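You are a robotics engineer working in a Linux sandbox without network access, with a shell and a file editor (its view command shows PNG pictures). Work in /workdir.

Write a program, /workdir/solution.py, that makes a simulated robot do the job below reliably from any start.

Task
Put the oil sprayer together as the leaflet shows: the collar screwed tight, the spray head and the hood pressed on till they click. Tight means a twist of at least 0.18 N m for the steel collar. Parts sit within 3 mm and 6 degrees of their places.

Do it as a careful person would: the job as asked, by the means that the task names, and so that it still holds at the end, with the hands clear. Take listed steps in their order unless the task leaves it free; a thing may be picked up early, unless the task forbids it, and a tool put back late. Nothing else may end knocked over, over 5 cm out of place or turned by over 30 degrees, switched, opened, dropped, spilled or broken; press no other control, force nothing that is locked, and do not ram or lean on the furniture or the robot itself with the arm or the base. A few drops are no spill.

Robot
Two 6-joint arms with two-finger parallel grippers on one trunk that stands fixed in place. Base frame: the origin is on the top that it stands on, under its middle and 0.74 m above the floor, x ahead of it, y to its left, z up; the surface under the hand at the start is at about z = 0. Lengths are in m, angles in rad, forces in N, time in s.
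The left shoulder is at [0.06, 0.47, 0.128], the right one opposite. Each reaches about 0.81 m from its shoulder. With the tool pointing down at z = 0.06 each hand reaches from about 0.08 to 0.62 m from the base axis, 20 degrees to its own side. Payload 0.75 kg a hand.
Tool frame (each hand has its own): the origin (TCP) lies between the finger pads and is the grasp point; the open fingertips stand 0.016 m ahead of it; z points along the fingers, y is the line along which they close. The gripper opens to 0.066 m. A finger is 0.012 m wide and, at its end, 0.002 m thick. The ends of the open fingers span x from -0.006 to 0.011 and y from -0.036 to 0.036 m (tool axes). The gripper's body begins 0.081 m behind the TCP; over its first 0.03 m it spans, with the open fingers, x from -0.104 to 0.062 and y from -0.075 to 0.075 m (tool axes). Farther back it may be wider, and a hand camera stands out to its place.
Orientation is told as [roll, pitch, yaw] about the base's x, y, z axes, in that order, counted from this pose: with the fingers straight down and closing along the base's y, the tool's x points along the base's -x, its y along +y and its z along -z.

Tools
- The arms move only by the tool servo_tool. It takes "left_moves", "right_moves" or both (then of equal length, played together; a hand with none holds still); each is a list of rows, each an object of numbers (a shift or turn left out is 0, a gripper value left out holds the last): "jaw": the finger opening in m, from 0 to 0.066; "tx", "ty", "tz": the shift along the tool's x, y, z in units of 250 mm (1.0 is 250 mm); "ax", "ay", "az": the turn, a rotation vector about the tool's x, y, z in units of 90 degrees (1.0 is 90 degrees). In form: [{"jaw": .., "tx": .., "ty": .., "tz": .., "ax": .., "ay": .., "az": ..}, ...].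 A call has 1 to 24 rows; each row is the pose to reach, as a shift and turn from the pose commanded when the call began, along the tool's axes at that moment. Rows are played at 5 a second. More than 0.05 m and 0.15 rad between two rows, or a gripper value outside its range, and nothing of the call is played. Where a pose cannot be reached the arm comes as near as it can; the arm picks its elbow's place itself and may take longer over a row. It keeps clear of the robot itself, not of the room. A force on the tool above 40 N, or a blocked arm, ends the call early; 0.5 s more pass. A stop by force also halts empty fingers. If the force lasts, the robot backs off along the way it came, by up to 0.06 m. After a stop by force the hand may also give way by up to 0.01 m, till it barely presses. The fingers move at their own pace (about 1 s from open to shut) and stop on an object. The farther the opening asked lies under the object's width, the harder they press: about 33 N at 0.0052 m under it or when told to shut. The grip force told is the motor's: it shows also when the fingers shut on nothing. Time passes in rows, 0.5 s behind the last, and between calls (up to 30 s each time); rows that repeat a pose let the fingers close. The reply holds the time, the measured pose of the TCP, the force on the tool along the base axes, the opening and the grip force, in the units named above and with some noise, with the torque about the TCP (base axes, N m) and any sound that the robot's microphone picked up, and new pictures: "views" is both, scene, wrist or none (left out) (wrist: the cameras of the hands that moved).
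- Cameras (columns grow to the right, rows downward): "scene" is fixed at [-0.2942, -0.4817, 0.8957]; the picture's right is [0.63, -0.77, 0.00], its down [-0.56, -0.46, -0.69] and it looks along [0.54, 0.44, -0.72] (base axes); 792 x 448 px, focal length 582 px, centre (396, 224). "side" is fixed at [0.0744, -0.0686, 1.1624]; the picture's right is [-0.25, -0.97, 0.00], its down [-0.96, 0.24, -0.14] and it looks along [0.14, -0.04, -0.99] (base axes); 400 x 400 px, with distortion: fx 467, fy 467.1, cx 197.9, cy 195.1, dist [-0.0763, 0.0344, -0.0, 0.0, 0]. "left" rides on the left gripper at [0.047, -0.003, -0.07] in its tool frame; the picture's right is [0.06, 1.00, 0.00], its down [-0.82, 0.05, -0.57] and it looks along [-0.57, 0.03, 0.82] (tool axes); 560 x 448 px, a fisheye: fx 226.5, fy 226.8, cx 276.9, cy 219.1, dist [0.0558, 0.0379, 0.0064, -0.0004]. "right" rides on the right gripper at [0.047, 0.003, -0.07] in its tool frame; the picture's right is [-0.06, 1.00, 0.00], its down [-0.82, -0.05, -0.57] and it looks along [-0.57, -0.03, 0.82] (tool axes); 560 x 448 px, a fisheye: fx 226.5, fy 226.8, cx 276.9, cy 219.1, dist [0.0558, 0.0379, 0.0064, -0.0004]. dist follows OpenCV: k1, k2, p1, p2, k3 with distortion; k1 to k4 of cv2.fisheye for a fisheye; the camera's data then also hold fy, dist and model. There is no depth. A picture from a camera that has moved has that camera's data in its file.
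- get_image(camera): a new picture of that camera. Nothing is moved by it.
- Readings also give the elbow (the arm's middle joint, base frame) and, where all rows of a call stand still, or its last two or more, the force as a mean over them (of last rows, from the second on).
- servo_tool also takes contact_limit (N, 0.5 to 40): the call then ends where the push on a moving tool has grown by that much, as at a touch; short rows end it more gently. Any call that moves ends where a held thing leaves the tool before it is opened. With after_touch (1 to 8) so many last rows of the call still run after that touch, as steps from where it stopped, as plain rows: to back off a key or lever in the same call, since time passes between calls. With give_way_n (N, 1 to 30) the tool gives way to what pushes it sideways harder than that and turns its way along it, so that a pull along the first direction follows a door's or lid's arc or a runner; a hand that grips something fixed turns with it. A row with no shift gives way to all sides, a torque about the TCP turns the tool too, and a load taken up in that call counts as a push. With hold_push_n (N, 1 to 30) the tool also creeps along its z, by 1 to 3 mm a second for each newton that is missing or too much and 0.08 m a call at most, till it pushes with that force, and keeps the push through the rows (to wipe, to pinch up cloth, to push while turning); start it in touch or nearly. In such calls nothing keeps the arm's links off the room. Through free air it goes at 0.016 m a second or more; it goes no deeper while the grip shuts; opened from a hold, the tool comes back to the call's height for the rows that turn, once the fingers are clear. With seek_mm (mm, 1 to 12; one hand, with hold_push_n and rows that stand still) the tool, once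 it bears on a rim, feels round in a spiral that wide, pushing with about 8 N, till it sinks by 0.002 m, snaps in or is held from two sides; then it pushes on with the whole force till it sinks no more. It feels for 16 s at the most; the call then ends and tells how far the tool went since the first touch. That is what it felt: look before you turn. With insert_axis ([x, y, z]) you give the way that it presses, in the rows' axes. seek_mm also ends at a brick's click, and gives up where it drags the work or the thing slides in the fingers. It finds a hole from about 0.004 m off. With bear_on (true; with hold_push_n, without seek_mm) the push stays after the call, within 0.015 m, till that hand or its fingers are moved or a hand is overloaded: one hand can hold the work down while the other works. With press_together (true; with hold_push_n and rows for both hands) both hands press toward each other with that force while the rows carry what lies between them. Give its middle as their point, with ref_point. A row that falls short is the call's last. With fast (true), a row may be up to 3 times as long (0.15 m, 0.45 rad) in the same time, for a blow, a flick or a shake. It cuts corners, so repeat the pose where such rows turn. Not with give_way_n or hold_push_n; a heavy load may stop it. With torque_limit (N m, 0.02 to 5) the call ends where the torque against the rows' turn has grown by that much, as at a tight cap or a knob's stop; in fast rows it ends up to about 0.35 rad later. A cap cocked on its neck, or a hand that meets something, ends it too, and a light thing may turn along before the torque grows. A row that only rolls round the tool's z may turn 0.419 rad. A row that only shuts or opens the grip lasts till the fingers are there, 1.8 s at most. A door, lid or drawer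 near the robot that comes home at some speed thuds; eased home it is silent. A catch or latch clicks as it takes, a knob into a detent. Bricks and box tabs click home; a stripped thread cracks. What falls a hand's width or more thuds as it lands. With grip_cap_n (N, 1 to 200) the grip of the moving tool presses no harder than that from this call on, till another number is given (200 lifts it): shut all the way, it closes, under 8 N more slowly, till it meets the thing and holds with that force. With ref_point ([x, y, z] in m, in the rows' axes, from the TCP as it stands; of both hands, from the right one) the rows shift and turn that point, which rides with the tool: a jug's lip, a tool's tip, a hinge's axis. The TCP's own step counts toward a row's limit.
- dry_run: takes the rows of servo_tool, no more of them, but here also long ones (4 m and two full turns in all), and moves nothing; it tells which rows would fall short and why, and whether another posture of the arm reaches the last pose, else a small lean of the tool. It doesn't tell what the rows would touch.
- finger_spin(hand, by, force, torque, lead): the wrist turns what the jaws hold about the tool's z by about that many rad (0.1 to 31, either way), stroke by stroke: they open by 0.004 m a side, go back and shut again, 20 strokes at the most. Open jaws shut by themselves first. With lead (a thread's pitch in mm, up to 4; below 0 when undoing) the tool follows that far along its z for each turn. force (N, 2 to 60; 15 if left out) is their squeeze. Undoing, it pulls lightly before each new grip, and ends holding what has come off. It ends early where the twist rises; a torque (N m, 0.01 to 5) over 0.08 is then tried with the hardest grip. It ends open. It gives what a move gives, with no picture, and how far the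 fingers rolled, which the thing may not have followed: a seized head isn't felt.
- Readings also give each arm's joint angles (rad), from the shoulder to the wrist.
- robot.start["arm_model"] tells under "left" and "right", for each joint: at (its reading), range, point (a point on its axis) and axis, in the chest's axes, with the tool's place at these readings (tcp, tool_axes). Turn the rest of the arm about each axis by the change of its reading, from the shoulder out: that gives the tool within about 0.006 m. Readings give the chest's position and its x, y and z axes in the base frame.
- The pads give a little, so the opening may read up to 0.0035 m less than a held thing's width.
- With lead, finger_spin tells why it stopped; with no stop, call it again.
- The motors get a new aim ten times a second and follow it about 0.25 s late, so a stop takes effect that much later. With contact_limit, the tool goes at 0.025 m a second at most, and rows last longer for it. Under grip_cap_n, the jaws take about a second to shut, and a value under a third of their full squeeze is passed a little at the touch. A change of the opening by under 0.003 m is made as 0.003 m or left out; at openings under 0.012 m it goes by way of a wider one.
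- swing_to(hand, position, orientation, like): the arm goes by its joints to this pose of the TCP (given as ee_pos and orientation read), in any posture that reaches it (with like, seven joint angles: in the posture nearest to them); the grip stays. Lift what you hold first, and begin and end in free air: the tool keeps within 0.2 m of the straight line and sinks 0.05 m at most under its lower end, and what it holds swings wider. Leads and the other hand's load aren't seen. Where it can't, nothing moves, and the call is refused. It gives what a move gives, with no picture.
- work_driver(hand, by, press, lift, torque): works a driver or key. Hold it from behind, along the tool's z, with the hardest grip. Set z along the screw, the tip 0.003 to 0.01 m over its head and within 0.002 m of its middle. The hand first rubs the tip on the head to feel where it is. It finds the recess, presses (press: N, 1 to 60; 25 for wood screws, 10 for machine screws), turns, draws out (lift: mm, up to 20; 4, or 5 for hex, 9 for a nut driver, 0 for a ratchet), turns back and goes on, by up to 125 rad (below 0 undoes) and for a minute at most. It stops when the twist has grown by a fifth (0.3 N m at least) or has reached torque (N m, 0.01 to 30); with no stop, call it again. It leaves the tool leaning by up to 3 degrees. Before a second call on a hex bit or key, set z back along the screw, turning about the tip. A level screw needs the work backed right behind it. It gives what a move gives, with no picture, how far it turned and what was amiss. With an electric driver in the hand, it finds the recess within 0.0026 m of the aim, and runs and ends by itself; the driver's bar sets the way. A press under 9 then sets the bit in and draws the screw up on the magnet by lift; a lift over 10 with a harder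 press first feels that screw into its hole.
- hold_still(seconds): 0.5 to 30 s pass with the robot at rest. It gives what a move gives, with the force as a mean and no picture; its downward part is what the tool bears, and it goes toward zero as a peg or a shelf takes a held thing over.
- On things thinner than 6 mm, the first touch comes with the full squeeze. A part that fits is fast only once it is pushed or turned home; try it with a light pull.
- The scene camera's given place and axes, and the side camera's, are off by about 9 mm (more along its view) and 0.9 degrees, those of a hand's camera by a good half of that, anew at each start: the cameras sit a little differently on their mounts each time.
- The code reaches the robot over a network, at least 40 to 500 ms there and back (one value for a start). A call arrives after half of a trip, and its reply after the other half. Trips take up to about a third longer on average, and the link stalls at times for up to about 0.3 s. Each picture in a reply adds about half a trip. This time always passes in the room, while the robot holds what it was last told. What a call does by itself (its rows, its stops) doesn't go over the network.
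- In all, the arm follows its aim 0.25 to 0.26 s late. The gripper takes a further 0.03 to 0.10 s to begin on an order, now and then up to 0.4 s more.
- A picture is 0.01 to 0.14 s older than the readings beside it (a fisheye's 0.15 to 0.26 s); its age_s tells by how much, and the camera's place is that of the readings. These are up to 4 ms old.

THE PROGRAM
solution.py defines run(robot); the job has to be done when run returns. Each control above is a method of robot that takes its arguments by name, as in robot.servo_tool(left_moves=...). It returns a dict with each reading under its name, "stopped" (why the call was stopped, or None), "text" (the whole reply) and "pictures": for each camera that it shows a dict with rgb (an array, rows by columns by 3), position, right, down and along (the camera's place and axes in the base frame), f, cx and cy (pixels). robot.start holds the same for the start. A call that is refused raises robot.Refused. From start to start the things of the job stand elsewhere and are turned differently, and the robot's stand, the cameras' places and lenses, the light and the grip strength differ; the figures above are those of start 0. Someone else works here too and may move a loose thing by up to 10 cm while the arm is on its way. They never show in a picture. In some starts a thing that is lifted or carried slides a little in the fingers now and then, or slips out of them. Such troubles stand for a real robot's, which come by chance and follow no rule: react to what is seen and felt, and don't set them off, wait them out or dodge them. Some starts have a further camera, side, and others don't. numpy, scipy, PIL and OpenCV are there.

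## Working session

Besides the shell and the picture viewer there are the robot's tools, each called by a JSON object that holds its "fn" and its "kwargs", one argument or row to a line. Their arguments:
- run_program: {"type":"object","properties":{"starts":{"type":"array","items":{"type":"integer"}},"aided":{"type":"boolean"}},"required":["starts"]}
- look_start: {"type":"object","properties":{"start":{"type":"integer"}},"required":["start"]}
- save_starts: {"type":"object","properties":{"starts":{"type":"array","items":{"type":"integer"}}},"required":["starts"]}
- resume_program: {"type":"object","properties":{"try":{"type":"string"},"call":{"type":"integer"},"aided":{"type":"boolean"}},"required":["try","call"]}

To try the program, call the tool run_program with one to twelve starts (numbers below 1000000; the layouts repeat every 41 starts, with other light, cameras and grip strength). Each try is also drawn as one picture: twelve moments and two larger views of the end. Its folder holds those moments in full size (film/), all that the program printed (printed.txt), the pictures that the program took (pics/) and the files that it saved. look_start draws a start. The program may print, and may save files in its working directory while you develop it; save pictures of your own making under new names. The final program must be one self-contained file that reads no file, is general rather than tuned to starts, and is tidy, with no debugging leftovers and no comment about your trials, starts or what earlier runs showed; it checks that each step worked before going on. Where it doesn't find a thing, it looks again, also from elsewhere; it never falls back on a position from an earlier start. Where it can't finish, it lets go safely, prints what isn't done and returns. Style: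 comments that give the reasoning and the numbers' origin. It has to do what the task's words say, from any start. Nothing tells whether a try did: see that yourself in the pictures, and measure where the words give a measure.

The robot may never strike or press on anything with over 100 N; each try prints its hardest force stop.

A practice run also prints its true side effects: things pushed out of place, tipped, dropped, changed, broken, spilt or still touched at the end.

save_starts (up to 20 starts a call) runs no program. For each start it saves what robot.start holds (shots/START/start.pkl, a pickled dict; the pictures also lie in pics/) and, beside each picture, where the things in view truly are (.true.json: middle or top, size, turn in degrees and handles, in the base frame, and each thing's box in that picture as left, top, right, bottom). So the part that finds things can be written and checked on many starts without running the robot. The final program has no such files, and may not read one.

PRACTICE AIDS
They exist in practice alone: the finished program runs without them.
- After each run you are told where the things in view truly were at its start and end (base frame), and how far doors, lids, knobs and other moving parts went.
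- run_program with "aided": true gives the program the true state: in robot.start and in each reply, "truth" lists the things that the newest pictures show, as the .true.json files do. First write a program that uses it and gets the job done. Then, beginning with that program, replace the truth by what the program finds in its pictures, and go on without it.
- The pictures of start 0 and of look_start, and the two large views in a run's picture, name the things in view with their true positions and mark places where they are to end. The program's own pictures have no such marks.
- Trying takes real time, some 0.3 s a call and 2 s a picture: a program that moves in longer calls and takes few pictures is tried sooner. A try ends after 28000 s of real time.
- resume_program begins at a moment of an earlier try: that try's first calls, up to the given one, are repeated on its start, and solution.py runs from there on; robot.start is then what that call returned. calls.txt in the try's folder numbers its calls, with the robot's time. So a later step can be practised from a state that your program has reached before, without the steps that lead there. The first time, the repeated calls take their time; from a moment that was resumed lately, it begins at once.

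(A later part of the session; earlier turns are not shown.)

```bash
cd /workdir; python3 dev/sum.py 031; for s in 135 136 139 133; do echo "=== $s"; grep -B14 -A3 TROUBLE runs/031_start$s/out.txt | cut -c1-220; done
```

```text
start133 min sight [0.05, 0.05, 0.12] over ['0.14'] 
   filter: w0.21/0.1 L-2(14N) sf off0.6 L+1(15N) L+0(14N) L-2 L+0 L+0(16N) L+1 
   pump: w0.30/1.4 L-4(17N) off0.7 L-2 L+0 L-0 L+2 L-1 L-4 L+1 
   collar: 
   ![142] TROUBLE the collar is not where it was 
   collar: w0.19/0.9 neck0.15[0.,0.,0.] L-2(22N) off1.1 sf L-1 L+2 L-2 L+0(17N) sf stop@13.19 t0.11 t0.28 t0.34 t0.38 t0.47 
   spray: w0.18/1.0 L-1 off1.0 L+1 P12T@137. 
   hood: w0.23/1.2 L-2 off0.4 sf L+2 L+0 sf L+3(20N) L-2(17N) P12T@119.3
start134 min sight [0.04, 0.12, 0.12] over ['0.13'] 
   filter: w0.23/0.6 L-2 off0.7 L+2 L+0 L+0 L-1 L-1 L+1 
   pump: w0.20/1.2 L-3 off0.3 L+3 L-1 L-1 L+1 L-1 L-2 L+1 
   collar: w0.18/1.7 neck0.10[0.1,0.4,0.,] L-1(15N) off0.1 L+0 L-0 L-1(15N) L+1 stop@12.62 t0.11 t0.23 t0.26 t0.37 t0.39 t0.36 t0.35 t0.29 t0.27 t0.11 t0.16 t0.12 t0.26 t0.29 t0.37 t0.39 stop@12.63 t0.12 t0.48 
   spray: w0.33/0.6 L-1 off0.9 L+1 P12T@135. 
   hood: w0.38/1.2 L-2 off0.1 L+1(20N) L+3(17N) L-2 P12T@119.7
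start135 min sight [0.07, 0.08, 0.09] over ['0.12'] 
   filter: w0.24/0.2 L-0 off0.4 L-1 L+1(16N) L-0(15N) L-0(16N) L+0 L-0 
   pump: 
   ![102] TROUBLE a call was refused: row 2 steps farther than a row can; nothing moved 
   pump: w0.19/2.5 sf off0.4 L-4 L+2 L-1 L+1 L+0 L-1 L+1 L-0 
   collar: w0.22/2.8 neck0.10[0.5,-0.5,0.,] L-3 off0.5 L+2(14N) L+0 sf L+1 L+1 stop@12.68 t0.23 t0.29 t0.35 t0.42 t0.53 
   spray: w0.29/2.9 L-3 off0.3 L+2 P12T@136. 
   hood: w0.16/0.6 L-0(19N) off0.6 L+2(15N) L+2(15N) L-1 L+2 P12T@119.2
start136 min sight [0.06, 0.06, 0.12] over ['0.07', '0.05', '0.09'] 
   filter: 
   ![75] TROUBLE the bottle is not where it was 
   filter: 
   ![135] TROUBLE the bottle is not where it was 
   filter: w0.23/0.9 L-4 off1.7 sf L-1 L-1 L-1 L-1 L+1 
   pump: w0.29/4.8 L-1 off0.8 L+0 L+0 L-0 L-1 L+1 L-1 L+5 
   collar: sf w0.17/1.1 neck0.12[0.3,0.6,0.,] L-2(15N) off0.5 sf L+1 L-1 L+1 L+1 stop@13.71 t0.12 t0.22 t0.31 t0.32 t0.35 t0.42 t0.48 
   spray: w0.09/1.7 
   ![353] TROUBLE the spray head is not seen between the fingers 
   spray: w0.18/1.3 L-3 off0.8 L+2 P12T@135.6 
   hood: w0.21/1.5 L-5 sf off0.1 sf L-2 L+0 L+1 P12T@120.1
start137 min sight [0.07, 0.1, 0.11] over ['0.12'] 
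   filter: w0.24/0.1 L-2 off0.4 L-0 L-2(21N) L+3(15N) L+0 L+0 L-1 
   pump: w0.28/1.0 L+1 off0.6 L-2 L+1 L+0 L-0 L+1 L+0 L-0 
   collar: w0.18/2.7 neck0.06[0.3,-1.,0.,] L-2 sf off0.2 sf L-0(15N) L-1 L-2 L+2 stop@12.73 t0.21 t0.22 t0.28 t0.34 t0.35 t0.38 t0.47 
   spray: sf w0.16/2.3 L-5(23N) off0.3 L+1 P12T@136.7 
   hood: w0.33/0.6 L-1 off1.0 L+0 L+1 sf L+2 P12T@121.4
start139 min sight [0.04, 0.04, 0.1] over ['0.12'] 
   filter: sf w0.26/0.8 L-2 off0.7 L+2 L-0 L-0 L-2 L-0 L+1 
   pump: w0.25/0.4 L-0 off0.8 L+0 L-1 L+1 L-2 L+3 L-2 L+1 
   collar: sf w0.22/2.8 neck0.13[0.1,0.6,0.,] L-2 off0.5 L+0 L-1(18N) L+1 L+1 stop@12.80 t0.2 t0.17 t0.25 t0.26 t0.3 t0.32 t0.33 t0.28 t0.25 t0.18 t0.15 t0.11 t-0.06 t0.03 t0.25 t0.38 stop@12.98 t0.09 t0.47 
   spray: w0.23/1.7 L-2 off0.1 L+2 P12T@136.2 
   ![241] TROUBLE the spray head is not seen on the bottle 
   hood: w0.32/1.4 L-2 off0.6 sf L+5 L-2(14N) L-1 P12T@120.6
start140 min sight [0.09, 0.11, 0.11] over ['0.11'] 
   filter: w0.23/4.4 L-3(18N) off0.7 L+1 L-1 L+1 L-1 L+1 L+1 
   pump: sf w0.25/1.4 L-0 off0.3 L-0 L-0 L-0 L+0 L+0 L+1 L-0 
   collar: w0.15/2.2 neck0.17[-0.5,-0.4,0.,] L-1(15N) off0.5 L-1(18N) L+0 L+1 L+2(17N) stop@12.64 t0.09 t0.2 t0.23 t0.29 t0.32 t0.41 t0.44 t0.44 t0.45 t0.35 t0.32 t0.3 t0.15 t0.18 t0.31 t0.39 stop@12.68 t-0.03 t0.26 t0.54 
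   spray: w0.16/0.7 off0.9 L-2 P12F@137.1 P19T@133.8 
   hood: w0.37/0.3 L-4 off0.4 L-1 L-0 L+2 P12T@119.3
=== 135
[88] watch1 filter tube q 0.24 [0.2 0.1 0. ] tilt 0.1
[88] off 0.4
[88] poised [ -0.1  -0.4 116.7]
[89] lower 0.104 [ -0.2  -0.1 102.6] [-0.9  2.  -3.8]
[90] lower 0.087 [-0.4 -0.3 87.8] [  5.9 -13.5   5.2]
[91] lower 0.072 [-1.   0.9 71.5] [-4.9 12.  -7.9]
[92] lower 0.055 [-0.5 -0.1 54.8] [-5.8 12.8 -7.6]
[93] lower 0.039 [ 0.3 -1.3 39.2] [  4.3 -10.1   3. ]
[94] lower 0.035 [-0.3 -0.1 34.6] [ 3.1 -8.   1.8]
[97] sight bottle q 0.15 [-1.2 -0.6  1.3] tilt 0.0
[98] sight bottle q 0.20 [-1.2 -0.6  1.4] tilt 0.0
[99] mouth filter tube [1.39]
[99] mount pump cost 15.3 right 0.099 [-0.866  0.    -0.5  ]
[102]    REFUSED servo_tool row 2 steps farther than a row can; nothing moved
[102] TROUBLE a call was refused: row 2 steps farther than a row can; nothing moved
[147] search hood merit 0.609 ('standing', array([0.3275, 0.1085, 0.0334]), 0.53, dict_values([]))
[147] search spray head merit 0.681 ('standing', array([0.1842, 0.0249, 0.0222]), 0.5, dict_values([]))
[147] search bottle merit 0.201 ('standing', array([ 0.2594, -0.0009,  0.0703]), 0.23, dict_values([0.0, 0.02]))
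=== 136
[48] search bottle merit 0.033 ('standing', array([0.1611, 0.0432, 0.0681]), 0.12, dict_values([0.0]))
[48] search pump merit 0.215 ('lying', array([0.2975, 0.2715, 0.0239]), 0.35, dict_values([]))
[48] search collar merit 0.142 ('standing', array([ 0.2649, -0.1813,  0.0272]), 0.2, dict_values([]))
[48] bottle [(np.float64(13.8), None), (np.float64(13.7), array([0.2022, 0.0188])), (np.float64(14.5), array([ 0.1918, -0.0218])), (np.float64(15.1), array([0.1636, 0.0079])), (np.float64(15.6), array([0.2413, 0.0178]))]
[48] move bottle cost 0.8 left 0.1035 [ 0.  0. -1.] to [0.2022 0.0188 0.1255]
[51] down bottle q 0.18 [-0.1  0.3  0.1] tilt 0.0
[53] down bottle q 0.19 [-0.1 -0.   0.6] tilt 0.0
[58] gripped left p [163.4  41.7 126.6] gap 33.2
[65] set bottle q 0.17 [-0.2  2.3  0.7] tilt 0.0
[65] mount filter tube cost 1.5 left 0.087 [ 0.  0. -1.]
[68] down filter tube q 0.54 [ 0.2 -0.1  0.3] tilt 0.0
[70] down filter tube q 0.55 [-0.  -0.   0.1] tilt 0.0
[72] gripped left p [278.6 163.8 110.7] gap 30.4
[75] over bottle q 0.07 [0.1 0.3 0. ] tilt 0.0
[75] TROUBLE the bottle is not where it was
[123] search hood merit 0.591 ('standing', array([ 0.2704, -0.0491,  0.0324]), 0.51, dict_values([]))
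[123] search spray head merit 0.413 ('standing', array([0.1203, 0.1242, 0.0217]), 0.4, dict_values([]))
[123] search filter tube merit 0.472 ('standing', array([0.2763, 0.1649, 0.0598]), 0.39, dict_values([]))
[123] search bottle merit 0.052 ('standing', array([0.2   , 0.0219, 0.068 ]), 0.14, dict_values([0.0]))
[123] search pump merit 0.214 ('lying', array([0.2974, 0.2714, 0.0242]), 0.34, dict_values([]))
[123] search collar merit 0.150 ('standing', array([ 0.2651, -0.1815,  0.0272]), 0.21, dict_values([]))
[123] mouth filter tube [ 0.05  0.03  0.05  0.04  0.01 -0.09 -0.05  0.02  0.04]
[123] bottle [(np.float64(13.5), None), (np.float64(14.2), array([0.2013, 0.0222])), (np.float64(14.4), array([ 0.1918, -0.0182])), (np.float64(14.4), array([0.1618, 0.0118])), (np.float64(15.5), array([0.2413, 0.0178]))
[123] mount filter tube cost 1.5 left 0.087 [ 0.  0. -1.]
[126] down filter tube q 0.56 [ 0.2 -0.1  0.8] tilt 0.0
[128] down filter tube q 0.57 [-0.2 -0.  -0.1] tilt 0.0
[132] gripped left p [278.6 164.8 110.6] gap 30.4
[135] over bottle q 0.05 [-1.1  1.  -0. ] tilt 0.0
[135] TROUBLE the bottle is not where it was
[181] search hood merit 0.630 ('standing', array([ 0.2702, -0.0493,  0.0324]), 0.54, dict_values([]))
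[181] search spray head merit 0.375 ('standing', array([0.12  , 0.124 , 0.0214]), 0.38, dict_values([]))
[181] search filter tube merit 0.494 ('standing', array([0.2767, 0.1641, 0.0602]), 0.42, dict_values([]))
--
[327] twist 0.32
[328] twist 0.35
[329] twist 0.42
[330] twist 0.48
[335] mount spray head cost 1.8 left 0.0125 [ 0.  0. -1.]
[336]    #336 servo_tool stopped=None  {'right hand out of reach, approached as far as the arm can': "row 14 (row 14: the arm can't take that pose from this posture; short by 0.01 m and 0.035 rad)"}
[340] down spray head q 0.31 [ 1.6  0.4 -2.2] tilt 0.0
[342] down spray head q 0.36 [ 0.6  0.4 -1.6] tilt 0.0
[344] gripped left p [124.5 124.3  30.9] gap 19.2
[346] lookouts 1.2 2.6 cost 5.7 6.6
[349] sight bottle q 0.17 [-0.3 -0.5  1.1] tilt 0.0
[353] sight bottle q 0.18 [-0.2  0.1  2.1] tilt 0.0
[353] fingers [1.6 0.3 2.1]
[353] watch2 spray head q 0.09 [-0.1 -0.8 -4.5] tilt 1.7
[353] TROUBLE the spray head is not seen between the fingers
[402] search hood merit 0.603 ('standing', array([ 0.2703, -0.0492,  0.0324]), 0.53, dict_values([]))
[402] search spray head merit 0.663 ('standing', array([0.3217, 0.0332, 0.0214]), 0.47, dict_values([]))
[402] search bottle merit 0.066 ('standing', array([0.2028, 0.02  , 0.0847]), 0.13, dict_values([0.0, 0.02, 0.027, 0.0985]))
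=== 139
[233] fingers [ 0.7 -0.   1.5]
[233] watch2 spray head q 0.23 [-0.3 -0.7  1.7] tilt 1.7
[234] lower 0.149 [  0.2   0.2 147.2] [ 1.3  1.3 -1.9]
[234] poised [  0.2   0.2 147.2]
[235] sight bottle q 0.19 [ 1.2 -1.7 -1. ] tilt 0.0
[235] fingers [ 0.1 -0.1 -0.9]
[235] watch1 spray head q 0.31 [-0.  -0.  -0.3] tilt 0.1
[235] off 0.1
[235] poised [  0.    0.1 148. ]
[236] lower 0.143 [  0.   -0.  144.8] [4.1 9.5 3.8]
[237]    #237 servo_tool stopped=None  {'heard': 'snap'}
[237] press 12 True [  0.7   0.2 136.2] [ 6.6 13.   4.3]
[240] sight bottle q 0.18 [ 1.  -1.3 -0.8] tilt 0.0
[241] sight bottle q 0.16 [ 1.  -1.4 -0.1] tilt 0.0
[241] TROUBLE the spray head is not seen on the bottle
[286] search hood merit 0.552 ('standing', array([ 0.4173, -0.1099,  0.0328]), 0.51, dict_values([]))
[286] search spray head merit 0.043 ('lying', array([ 0.1428, -0.1859,  0.0101]), 0.12, dict_values([]))
[286] search bottle merit 0.095 ('standing', array([ 0.2666, -0.0158,  0.09  ]), 0.13, dict_values([0.0, 0.02, 0.027, 0.0985, 0.1355]))
=== 133
[122] poised [ -0.6  -0.3 118.7]
[123] lower 0.106 [  0.    1.1 103.8] [ 2.  -8.3  3.8]
[124] lower 0.088 [ 0.4 -0.7 88.1] [-2.8  8.6 -6.8]
[125] lower 0.072 [-0.3  1.9 71.6] [-2.8  6.5 -7. ]
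[126] lower 0.069 [-0.8 -0.3 71.5] [-2.6  5.  -3.2]
[129] poised [-0.6  0.5 67.7]
[130] lower 0.056 [ 1.   0.5 55. ] [  4.  -10.8   5.8]
[131] lower 0.039 [-1.6  0.9 34.7] [ 2.4 -3.7 -0.9]
[132] lower 0.028 [ 0.5 -1.3 29.2] [-0.8 -0.1 -1.6]
[135] sight bottle q 0.19 [-1.  -0.7  1. ] tilt 0.0
[136] sight bottle q 0.24 [-1.1 -0.8  1. ] tilt 0.0
[137] mouth pump [-0.23]
[137] mount collar cost 1.6 left 0.0135 [ 0.  0. -1.]
[142] down collar q 0.02 [-3.3  0.4 -0.3] tilt 0.0
[142] TROUBLE the collar is not where it was
[185] search hood merit 0.508 ('standing', array([ 0.2467, -0.2292,  0.0324]), 0.49, dict_values([]))
[185] search spray head merit 0.512 ('standing', array([ 0.0987, -0.0526,  0.0207]), 0.44, dict_values([]))
[185] search bottle merit 0.229 ('standing', array([0.2398, 0.0006, 0.0856]), 0.27, dict_values([0.0, 0.02, 0.027]))
```

```bash
cd /workdir; wc -l src/*; cat src/00_head* src/10_arm*
```

```text
   75 src/00_head.py
  257 src/10_arm.py
  144 src/20_view.py
  224 src/30_shapes.py
   93 src/35_fit.py
   79 src/40_search.py
  147 src/50_bench.py
  297 src/60_plan.py
  272 src/70_hands.py
  264 src/80_job.py
 1852 total
"""Puts the oil sprayer together: filter tube, pump, collar, spray head, hood."""
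from collections import namedtuple
from contextlib import suppress
from functools import cache, cached_property
from itertools import product

import cv2
import numpy as np
from scipy.spatial.distance import cdist
from scipy.spatial.transform import Rotation

UP = np.array([0.0, 0.0, 1.0])


class Trouble(Exception):
    """A step did not work out."""


class FellShort(Trouble):
    """An arm could not take a pose from the posture that it was in."""


class OtherEnd(Trouble):
    """From close up, a cap shows its opening at the end that was taken for its top."""


# ---------------------------------------------------------------- small maths

def unit(v):
    return v / (np.linalg.norm(v, axis=-1, keepdims=True) + 1e-12)


def norm(v):
    return np.linalg.norm(v, axis=-1)


def turn(vector):
    """Rotation matrix of a rotation vector."""
    return cv2.Rodrigues(np.asarray(vector, float))[0]


def turn_of(matrix):
    return Rotation.from_matrix(matrix).as_rotvec()


def rx(a):
    c, s = np.cos(a), np.sin(a)
    return np.array([[1, 0, 0], [0, c, -s], [0, s, c]])


def ry(a):
    c, s = np.cos(a), np.sin(a)
    return np.array([[c, 0, s], [0, 1, 0], [-s, 0, c]])


def rz(a):
    c, s = np.cos(a), np.sin(a)
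    return np.array([[c, -s, 0], [s, c, 0], [0, 0, 1]])


def cross(a, b):
    return np.stack([a[..., 1] * b[..., 2] - a[..., 2] * b[..., 1],
                     a[..., 2] * b[..., 0] - a[..., 0] * b[..., 2],
                     a[..., 0] * b[..., 1] - a[..., 1] * b[..., 0]], -1)


def dot(a, b):
    return (a * b).sum(-1)


def attitude(yaw=0.0, lean=0.0):
    """Tool axes. Without lean the fingers point down, and at yaw 0 the camera looks ahead.
    The lean is about the jaws' line; above 0 it raises the camera's side."""
    return rz(yaw) @ np.diag([-1.0, 1.0, -1.0]) @ ry(lean)


# ---------------------------------------------------------------- the arms

# Link lengths as robot.start["arm_model"] gives them: the elbow's set-off, upper arm,
# forearm, wrist to TCP. The three wrist axes meet in a point.
SET_OFF, UPPER_ARM, FOREARM, HAND = 0.0596, 0.3, 0.3, 0.1995
REAL_JOINTS = [0, 1, 3, 4, 5, 6]      # the readings' third joint is a dummy
OPEN = 0.066
# How far each joint yields to a torque (rad per N m). Shoulder and elbow are measured, by
# pushing down with 22 N; the wrist's motors are half as strong.
YIELD = np.array([0.003, 0.003, 0.003, 0.006, 0.006, 0.006])


def row(shift=(0, 0, 0), swing=(0, 0, 0), jaw=None):
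    """A servo_tool row from a shift (m) and a turn (rad) in the tool's axes."""
    numbers = dict(zip(("tx", "ty", "tz", "ax", "ay", "az"), np.r_[np.divide(shift, 0.25), np.divide(swing, np.pi / 2)].tolist()))
    return numbers if jaw is None else dict(numbers, jaw=float(jaw))


class Arm:
    """One arm: what its motors read, where it truly is, and how to get it somewhere."""

    def __init__(self, rig, name):
        self.rig, self.name = rig, name
        self.side = 1 if name == "left" else -1
        model = rig.reply["arm_model"][name]
        self.shoulder = np.add(model["point"][1], rig.reply["chest position"]).round(3)
        # The left arm's roll joints count the other way round.
        self.sign = np.array([-1, 1, 1, -1, 1, -1]) if name == "left" else np.ones(6)
        self.limit = np.abs(np.array(model["range"])[REAL_JOINTS]) * [-1, 1]
        self.limit[2, 0] *= -1
        # Found by calibrate(): six joint offsets, the camera's shift and turn on its
        # mount, and the give of shoulder, elbow and wrist per N m.
        self.errors = np.zeros(15)
        self.mount = None
        self.q = np.array(rig.reply[name + "_joint angles"])[REAL_JOINTS] * self.sign
        self.read()
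        self.way = np.zeros(6)        # which way each joint last turned
        self.opening = OPEN
        self.load = None              # the part in the fingers, in the tool's frame
        self.way_out = None           # while it is down among things: the pose it came from

    # -- kinematics

    def chain(self, q):
        """Shoulder, elbow and wrist, the joint axes, and the TCP's place and axes."""
        r0 = rz(q[0])
        r1 = r0 @ ry(q[1])
        r2 = r1 @ ry(q[2] - np.pi / 2)
        r3 = r2 @ rx(q[3])
        r4 = r3 @ ry(q[4])
        elbow = self.shoulder + r1 @ [SET_OFF, 0, UPPER_ARM]
        wrist = elbow + FOREARM * r2[:, 0]
        axes = np.array([UP, r0[:, 1], r0[:, 1], r2[:, 0], r3[:, 1], r4[:, 0]])
        return elbow, wrist, axes, wrist + HAND * r4[:, 0], r4 @ rx(q[5]) @ ry(np.pi / 2)

    def inverse(self, place, axes):
        """Joint angles of a pose, with the wrist bent either way; none beyond reach."""
        w = place - HAND * axes[:, 2] - self.shoulder
        out, far, bone = np.hypot(w[0], w[1]), norm(w), np.hypot(SET_OFF, UPPER_ARM)
        cosine = (far ** 2 + bone ** 2 - FOREARM ** 2) / (2 * far * bone)
        if cosine > 1:
            return []
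        rise = np.arctan2(w[2], out) + np.arccos(cosine)
        q0, q1 = np.arctan2(w[1], w[0]), np.arctan2(UPPER_ARM, SET_OFF) - rise
        dip = -np.arctan2(w[2] - bone * np.sin(rise), out - bone * np.cos(rise))
        m = (rz(q0) @ ry(dip)).T @ axes @ ry(-np.pi / 2)
        return [np.array([q0, q1, dip - q1 + np.pi / 2, np.arctan2(s * m[1, 0], -s * m[2, 0]),
                          s * np.arccos(np.clip(m[0, 0], -1, 1)), np.arctan2(s * m[0, 1], s * m[0, 2])])
                for s in (1, -1)]

    def weight_torque(self, q):
        """The arm's weight on its joints (N m), from rough link masses."""
        elbow, wrist, axes, place, _ = self.chain(q)
        origins = np.array([self.shoulder, self.shoulder, elbow, wrist, wrist, wrist])
        torque = np.zeros(6)
        for n, mass, centre in ((2, 0.8, (self.shoulder + elbow) / 2), (3, 0.75, (elbow + wrist) / 2),
                                (6, 0.9, 0.58 * wrist + 0.42 * place)):
            torque[:n] += dot(cross(centre - origins[:n], -9.81 * mass * UP), axes[:n])
        return torque

    def slip(self, torque, errors=None):
        """True joint angles less the read ones."""
        e = self.errors if errors is None else errors
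        return e[:6] + np.array([0, e[12], e[13], 0, e[14], 0]) * torque

    def pose(self, q=None, slip=None):
        """The TCP's true place and axes at these readings."""
        q = self.q if q is None else q
        place, axes = self.chain(q + (self.slip(self.weight_torque(q)) if slip is None else slip))[3:]
        return self.rig.level @ place + self.rig.lift, self.rig.level @ axes

    def solve(self, place, axes, like, margin=0.04):
        """The readings at which the TCP truly has this pose, with the wrist nearest to
        `like`; None if there are none."""
        back = self.rig.level.T
        both = self.inverse(back @ (place - self.rig.lift), back @ axes)
        if not both:
            return None
        q = min(both, key=lambda q: np.abs(q - like)[3:5].sum())
        q = q - self.slip(self.weight_torque(q))
        inside = (q > self.limit[:, 0] + margin) & (q < self.limit[:, 1] - margin)
        return q if inside.all() else None

    # -- readings

    def read(self):
        reply, name = self.rig.reply, self.name
        axes = Rotation.from_euler("xyz", reply[name + "_orientation"]).as_matrix() @ attitude()
        self.as_read = np.array(reply[name + "_ee_pos"]), axes
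        self.q = self.exact(*self.as_read, np.array(reply[name + "_joint angles"])[REAL_JOINTS] * self.sign)
        self.gap = reply[name + "_finger_gap"]
        self.force = np.array(reply[name + "_force"]) #dev
        self.twist = reply[name + "_wrist_torque"][2]

    def jacobian(self, q, point=np.zeros(3)):
        """How each joint shifts a point that rides with the tool, and turns the tool."""
        elbow, wrist, joint_axes, place, axes = self.chain(q)
        origins = np.array([self.shoulder, self.shoulder, elbow, wrist, wrist, wrist])
        return np.vstack([cross(joint_axes, place + axes @ point - origins).T, joint_axes.T])

    def exact(self, place, axes, q):
        """Sharpens joint readings (2 mrad steps) by the TCP's pose (0.1 mm steps)."""
        now, now_axes = self.chain(q)[3:]
        rows = np.vstack([self.jacobian(q) * np.repeat([1, 0.2], 3)[:, None], 0.05 * np.eye(6)])
        miss = np.r_[place - now, 0.2 * turn_of(axes @ now_axes.T), np.zeros(6)]
        return q + np.linalg.lstsq(rows, miss, rcond=None)[0]

    # -- moving

    def play(self, q):
        """How far each joint rests behind its command, from friction (rad). Measured by
        turning the joints to and fro; the shoulder's grows with its load."""
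        return np.array([0.0015, 0.007 + 0.0017 * self.weight_torque(q)[1], 0.0065, 0.0012, 0.0028, 0.001])

    def follow(self, path):
        """Takes the joints through the readings in `path`. Each command leads its joint by
        the joint's play, so that a joint that turns round does not stand idle. At the end
        the lead is taken back, or the arm would creep on by 0.3 mm a second."""
        for first in range(0, len(path), 22):
            at, way, aims = self.q, np.zeros(6), []
            for q in path[first:first + 22]:
                moves = np.abs(q - at) > 0.0008
                way, at = np.where(moves, np.sign(q - at), way), np.where(moves, q, at)
                aims.append(at + way * self.play(at))
            self.way = np.where(way != 0, way, self.way)
            start, start_axes = self.chain(self.q)[3:]
            poses = [self.chain(aim)[3:] for aim in aims + [aims[-1], at]]
            self.servo([row(start_axes.T @ (place - start), turn_of(start_axes.T @ axes)) for place, axes in poses])

    def servo(self, rows, **options):
        """Plays rows. Any stop is trouble, but for one on a torque limit that was asked for."""
        reply = self.rig.call("servo_tool", **{self.name + "_moves": rows}, **options)
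        stop = reply["stopped"] or ""
        if "left the tool" in stop:
            self.load = None
        if stop and not ("torque_limit" in options and "torque" in stop):
            raise Trouble(f"the {self.name} arm was {stop.split(';')[0]}")
        if "out of reach" in reply["text"]:
            raise FellShort(f"the {self.name} arm fell short")
        return reply

    def line_path(self, place, axes, step=0.025):
        """Readings along a straight line to a true pose."""
        here, here_axes = self.pose()
        swing = turn_of(axes @ here_axes.T)
        count = int(max(norm(place - here) / step, norm(swing) / 0.1)) + 1
        path = [self.q]
        for share in np.arange(1, count + 1) / count:
            q = self.solve(here + share * (place - here), turn(share * swing) @ here_axes, path[-1])
            if q is None or np.abs(q - path[-1]).max() > 0.35:
                raise Trouble(f"the {self.name} arm cannot follow the line")
            path.append(q)
        return path[1:]

    def joint_path(self, goal, start=None):
        """Readings along a straight line in joint angles, within a row's limits."""
        start = self.q if start is None else start
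        poses = [self.chain(start + share * (goal - start))[3:] for share in np.linspace(0, 1, 9)]
        pace = max(max(norm(b[0] - a[0]) / 0.025, norm(turn_of(a[1].T @ b[1])) / 0.11)
                   for a, b in zip(poses, poses[1:]))
        count = int(8 * pace) + 1
        return [start + (goal - start) * k / count for k in range(1, count + 1)]

    def line(self, place, axes, step):
        """Goes straight to a true pose, by `step` a row."""
        self.follow(self.line_path(place, axes, step))

    def settle(self, place, axes, point=np.zeros(3), across=0.0009, height=0.0015):
        """Corrects until a point that rides with the tool is where this pose puts it, to
        within `across` and `height`, and the tool's axes are right to a degree. A joint that
        turns round lands off by up to a third of its play, so each correction uses the set
        of joints that promises the least error."""
        weights = 1 / np.array([across, across, height, 0.02, 0.02, 0.02])
        for _ in range(5):
            now, now_axes = self.pose()
            miss = weights * np.r_[place + axes @ point - now - now_axes @ point, turn_of(axes @ now_axes.T)]
            if norm(miss) < 1:
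                return
            rows, options = weights[:, None] * self.jacobian(self.q, point), []
            for used in product((0, 1), repeat=6):
                step = np.linalg.lstsq(np.vstack([rows * used, 10 * np.eye(6)]), np.r_[miss, np.zeros(6)], rcond=None)[0]
                scatter = norm(rows.T) * used * (0.0005 + 0.2 * self.play(self.q) * (step * self.way < 0))
                options.append((np.hypot(norm(rows @ step - miss), norm(scatter)), step))
            self.follow(self.joint_path(self.q + min(options[1:], key=lambda option: option[0])[1]))
        say('settle failed',miss/weights*1000) #dev

    def press(self, place, axes, force):
        """Goes to a pose and bears down there. The arm yields a mm per newton,
        so each joint is led by what it will yield; that keeps the tool from tilting. The
        push is taken back in the same call."""
        goal = self.line_path(place, axes)[-1]
        lead = YIELD * (self.jacobian(self.q)[:3].T @ (-force * UP))
        path = [self.q + share * (goal + lead - self.q) for share in np.linspace(0.1, 1, 10)]
        self.follow(path + [goal + share * lead for share in (1, 1, 1, 1, 1, 0.75, 0.5, 0.25, 0)])

    def open(self, gap=None):
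        """Opens the jaws; as far as the last time, if no gap is given."""
        self.opening = gap or self.opening
        self.servo([row(jaw=self.opening)] * 4, grip_cap_n=200)

    def shut(self, force=200):
        self.servo([row(jaw=0.0)] * 4, grip_cap_n=force)

    def holds(self, width):
        """The pads give, so the opening reads up to 3.5 mm less than the width held."""
        return -0.005 < self.gap - width < 0.002

    def look(self):
        """A picture from this hand, with the readings of that moment."""
        return View(self, self.servo([row()], views="wrist")["pictures"][self.name])


class Rig:
    """The robot, with its last reply."""

    def __init__(self, robot):
        self.robot, self.reply = robot, robot.start
        self.clicked = False      # whether a click was heard since this was last cleared
        # The calibrated arms agree with each other, but the table may lie a few mm and
        # mrad off in their frame. This turn and shift put it at z = 0.
        self.level, self.lift = np.eye(3), np.zeros(3)
        self.arms = [Arm(self, "left"), Arm(self, "right")]

    def call(self, tool, **arguments):
        try:
            self.reply = getattr(self.robot, tool)(**arguments)
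        except self.robot.Refused as refusal:
            raise Trouble(f"a call was refused: {refusal}") from None
        self.clicked |= any(sound in (self.reply.get("heard") or "") for sound in ("snap", "click"))
        for arm in self.arms:
            arm.read()
        return self.reply

    def other(self, arm):
        return self.arms[arm is self.arms[0]]
```

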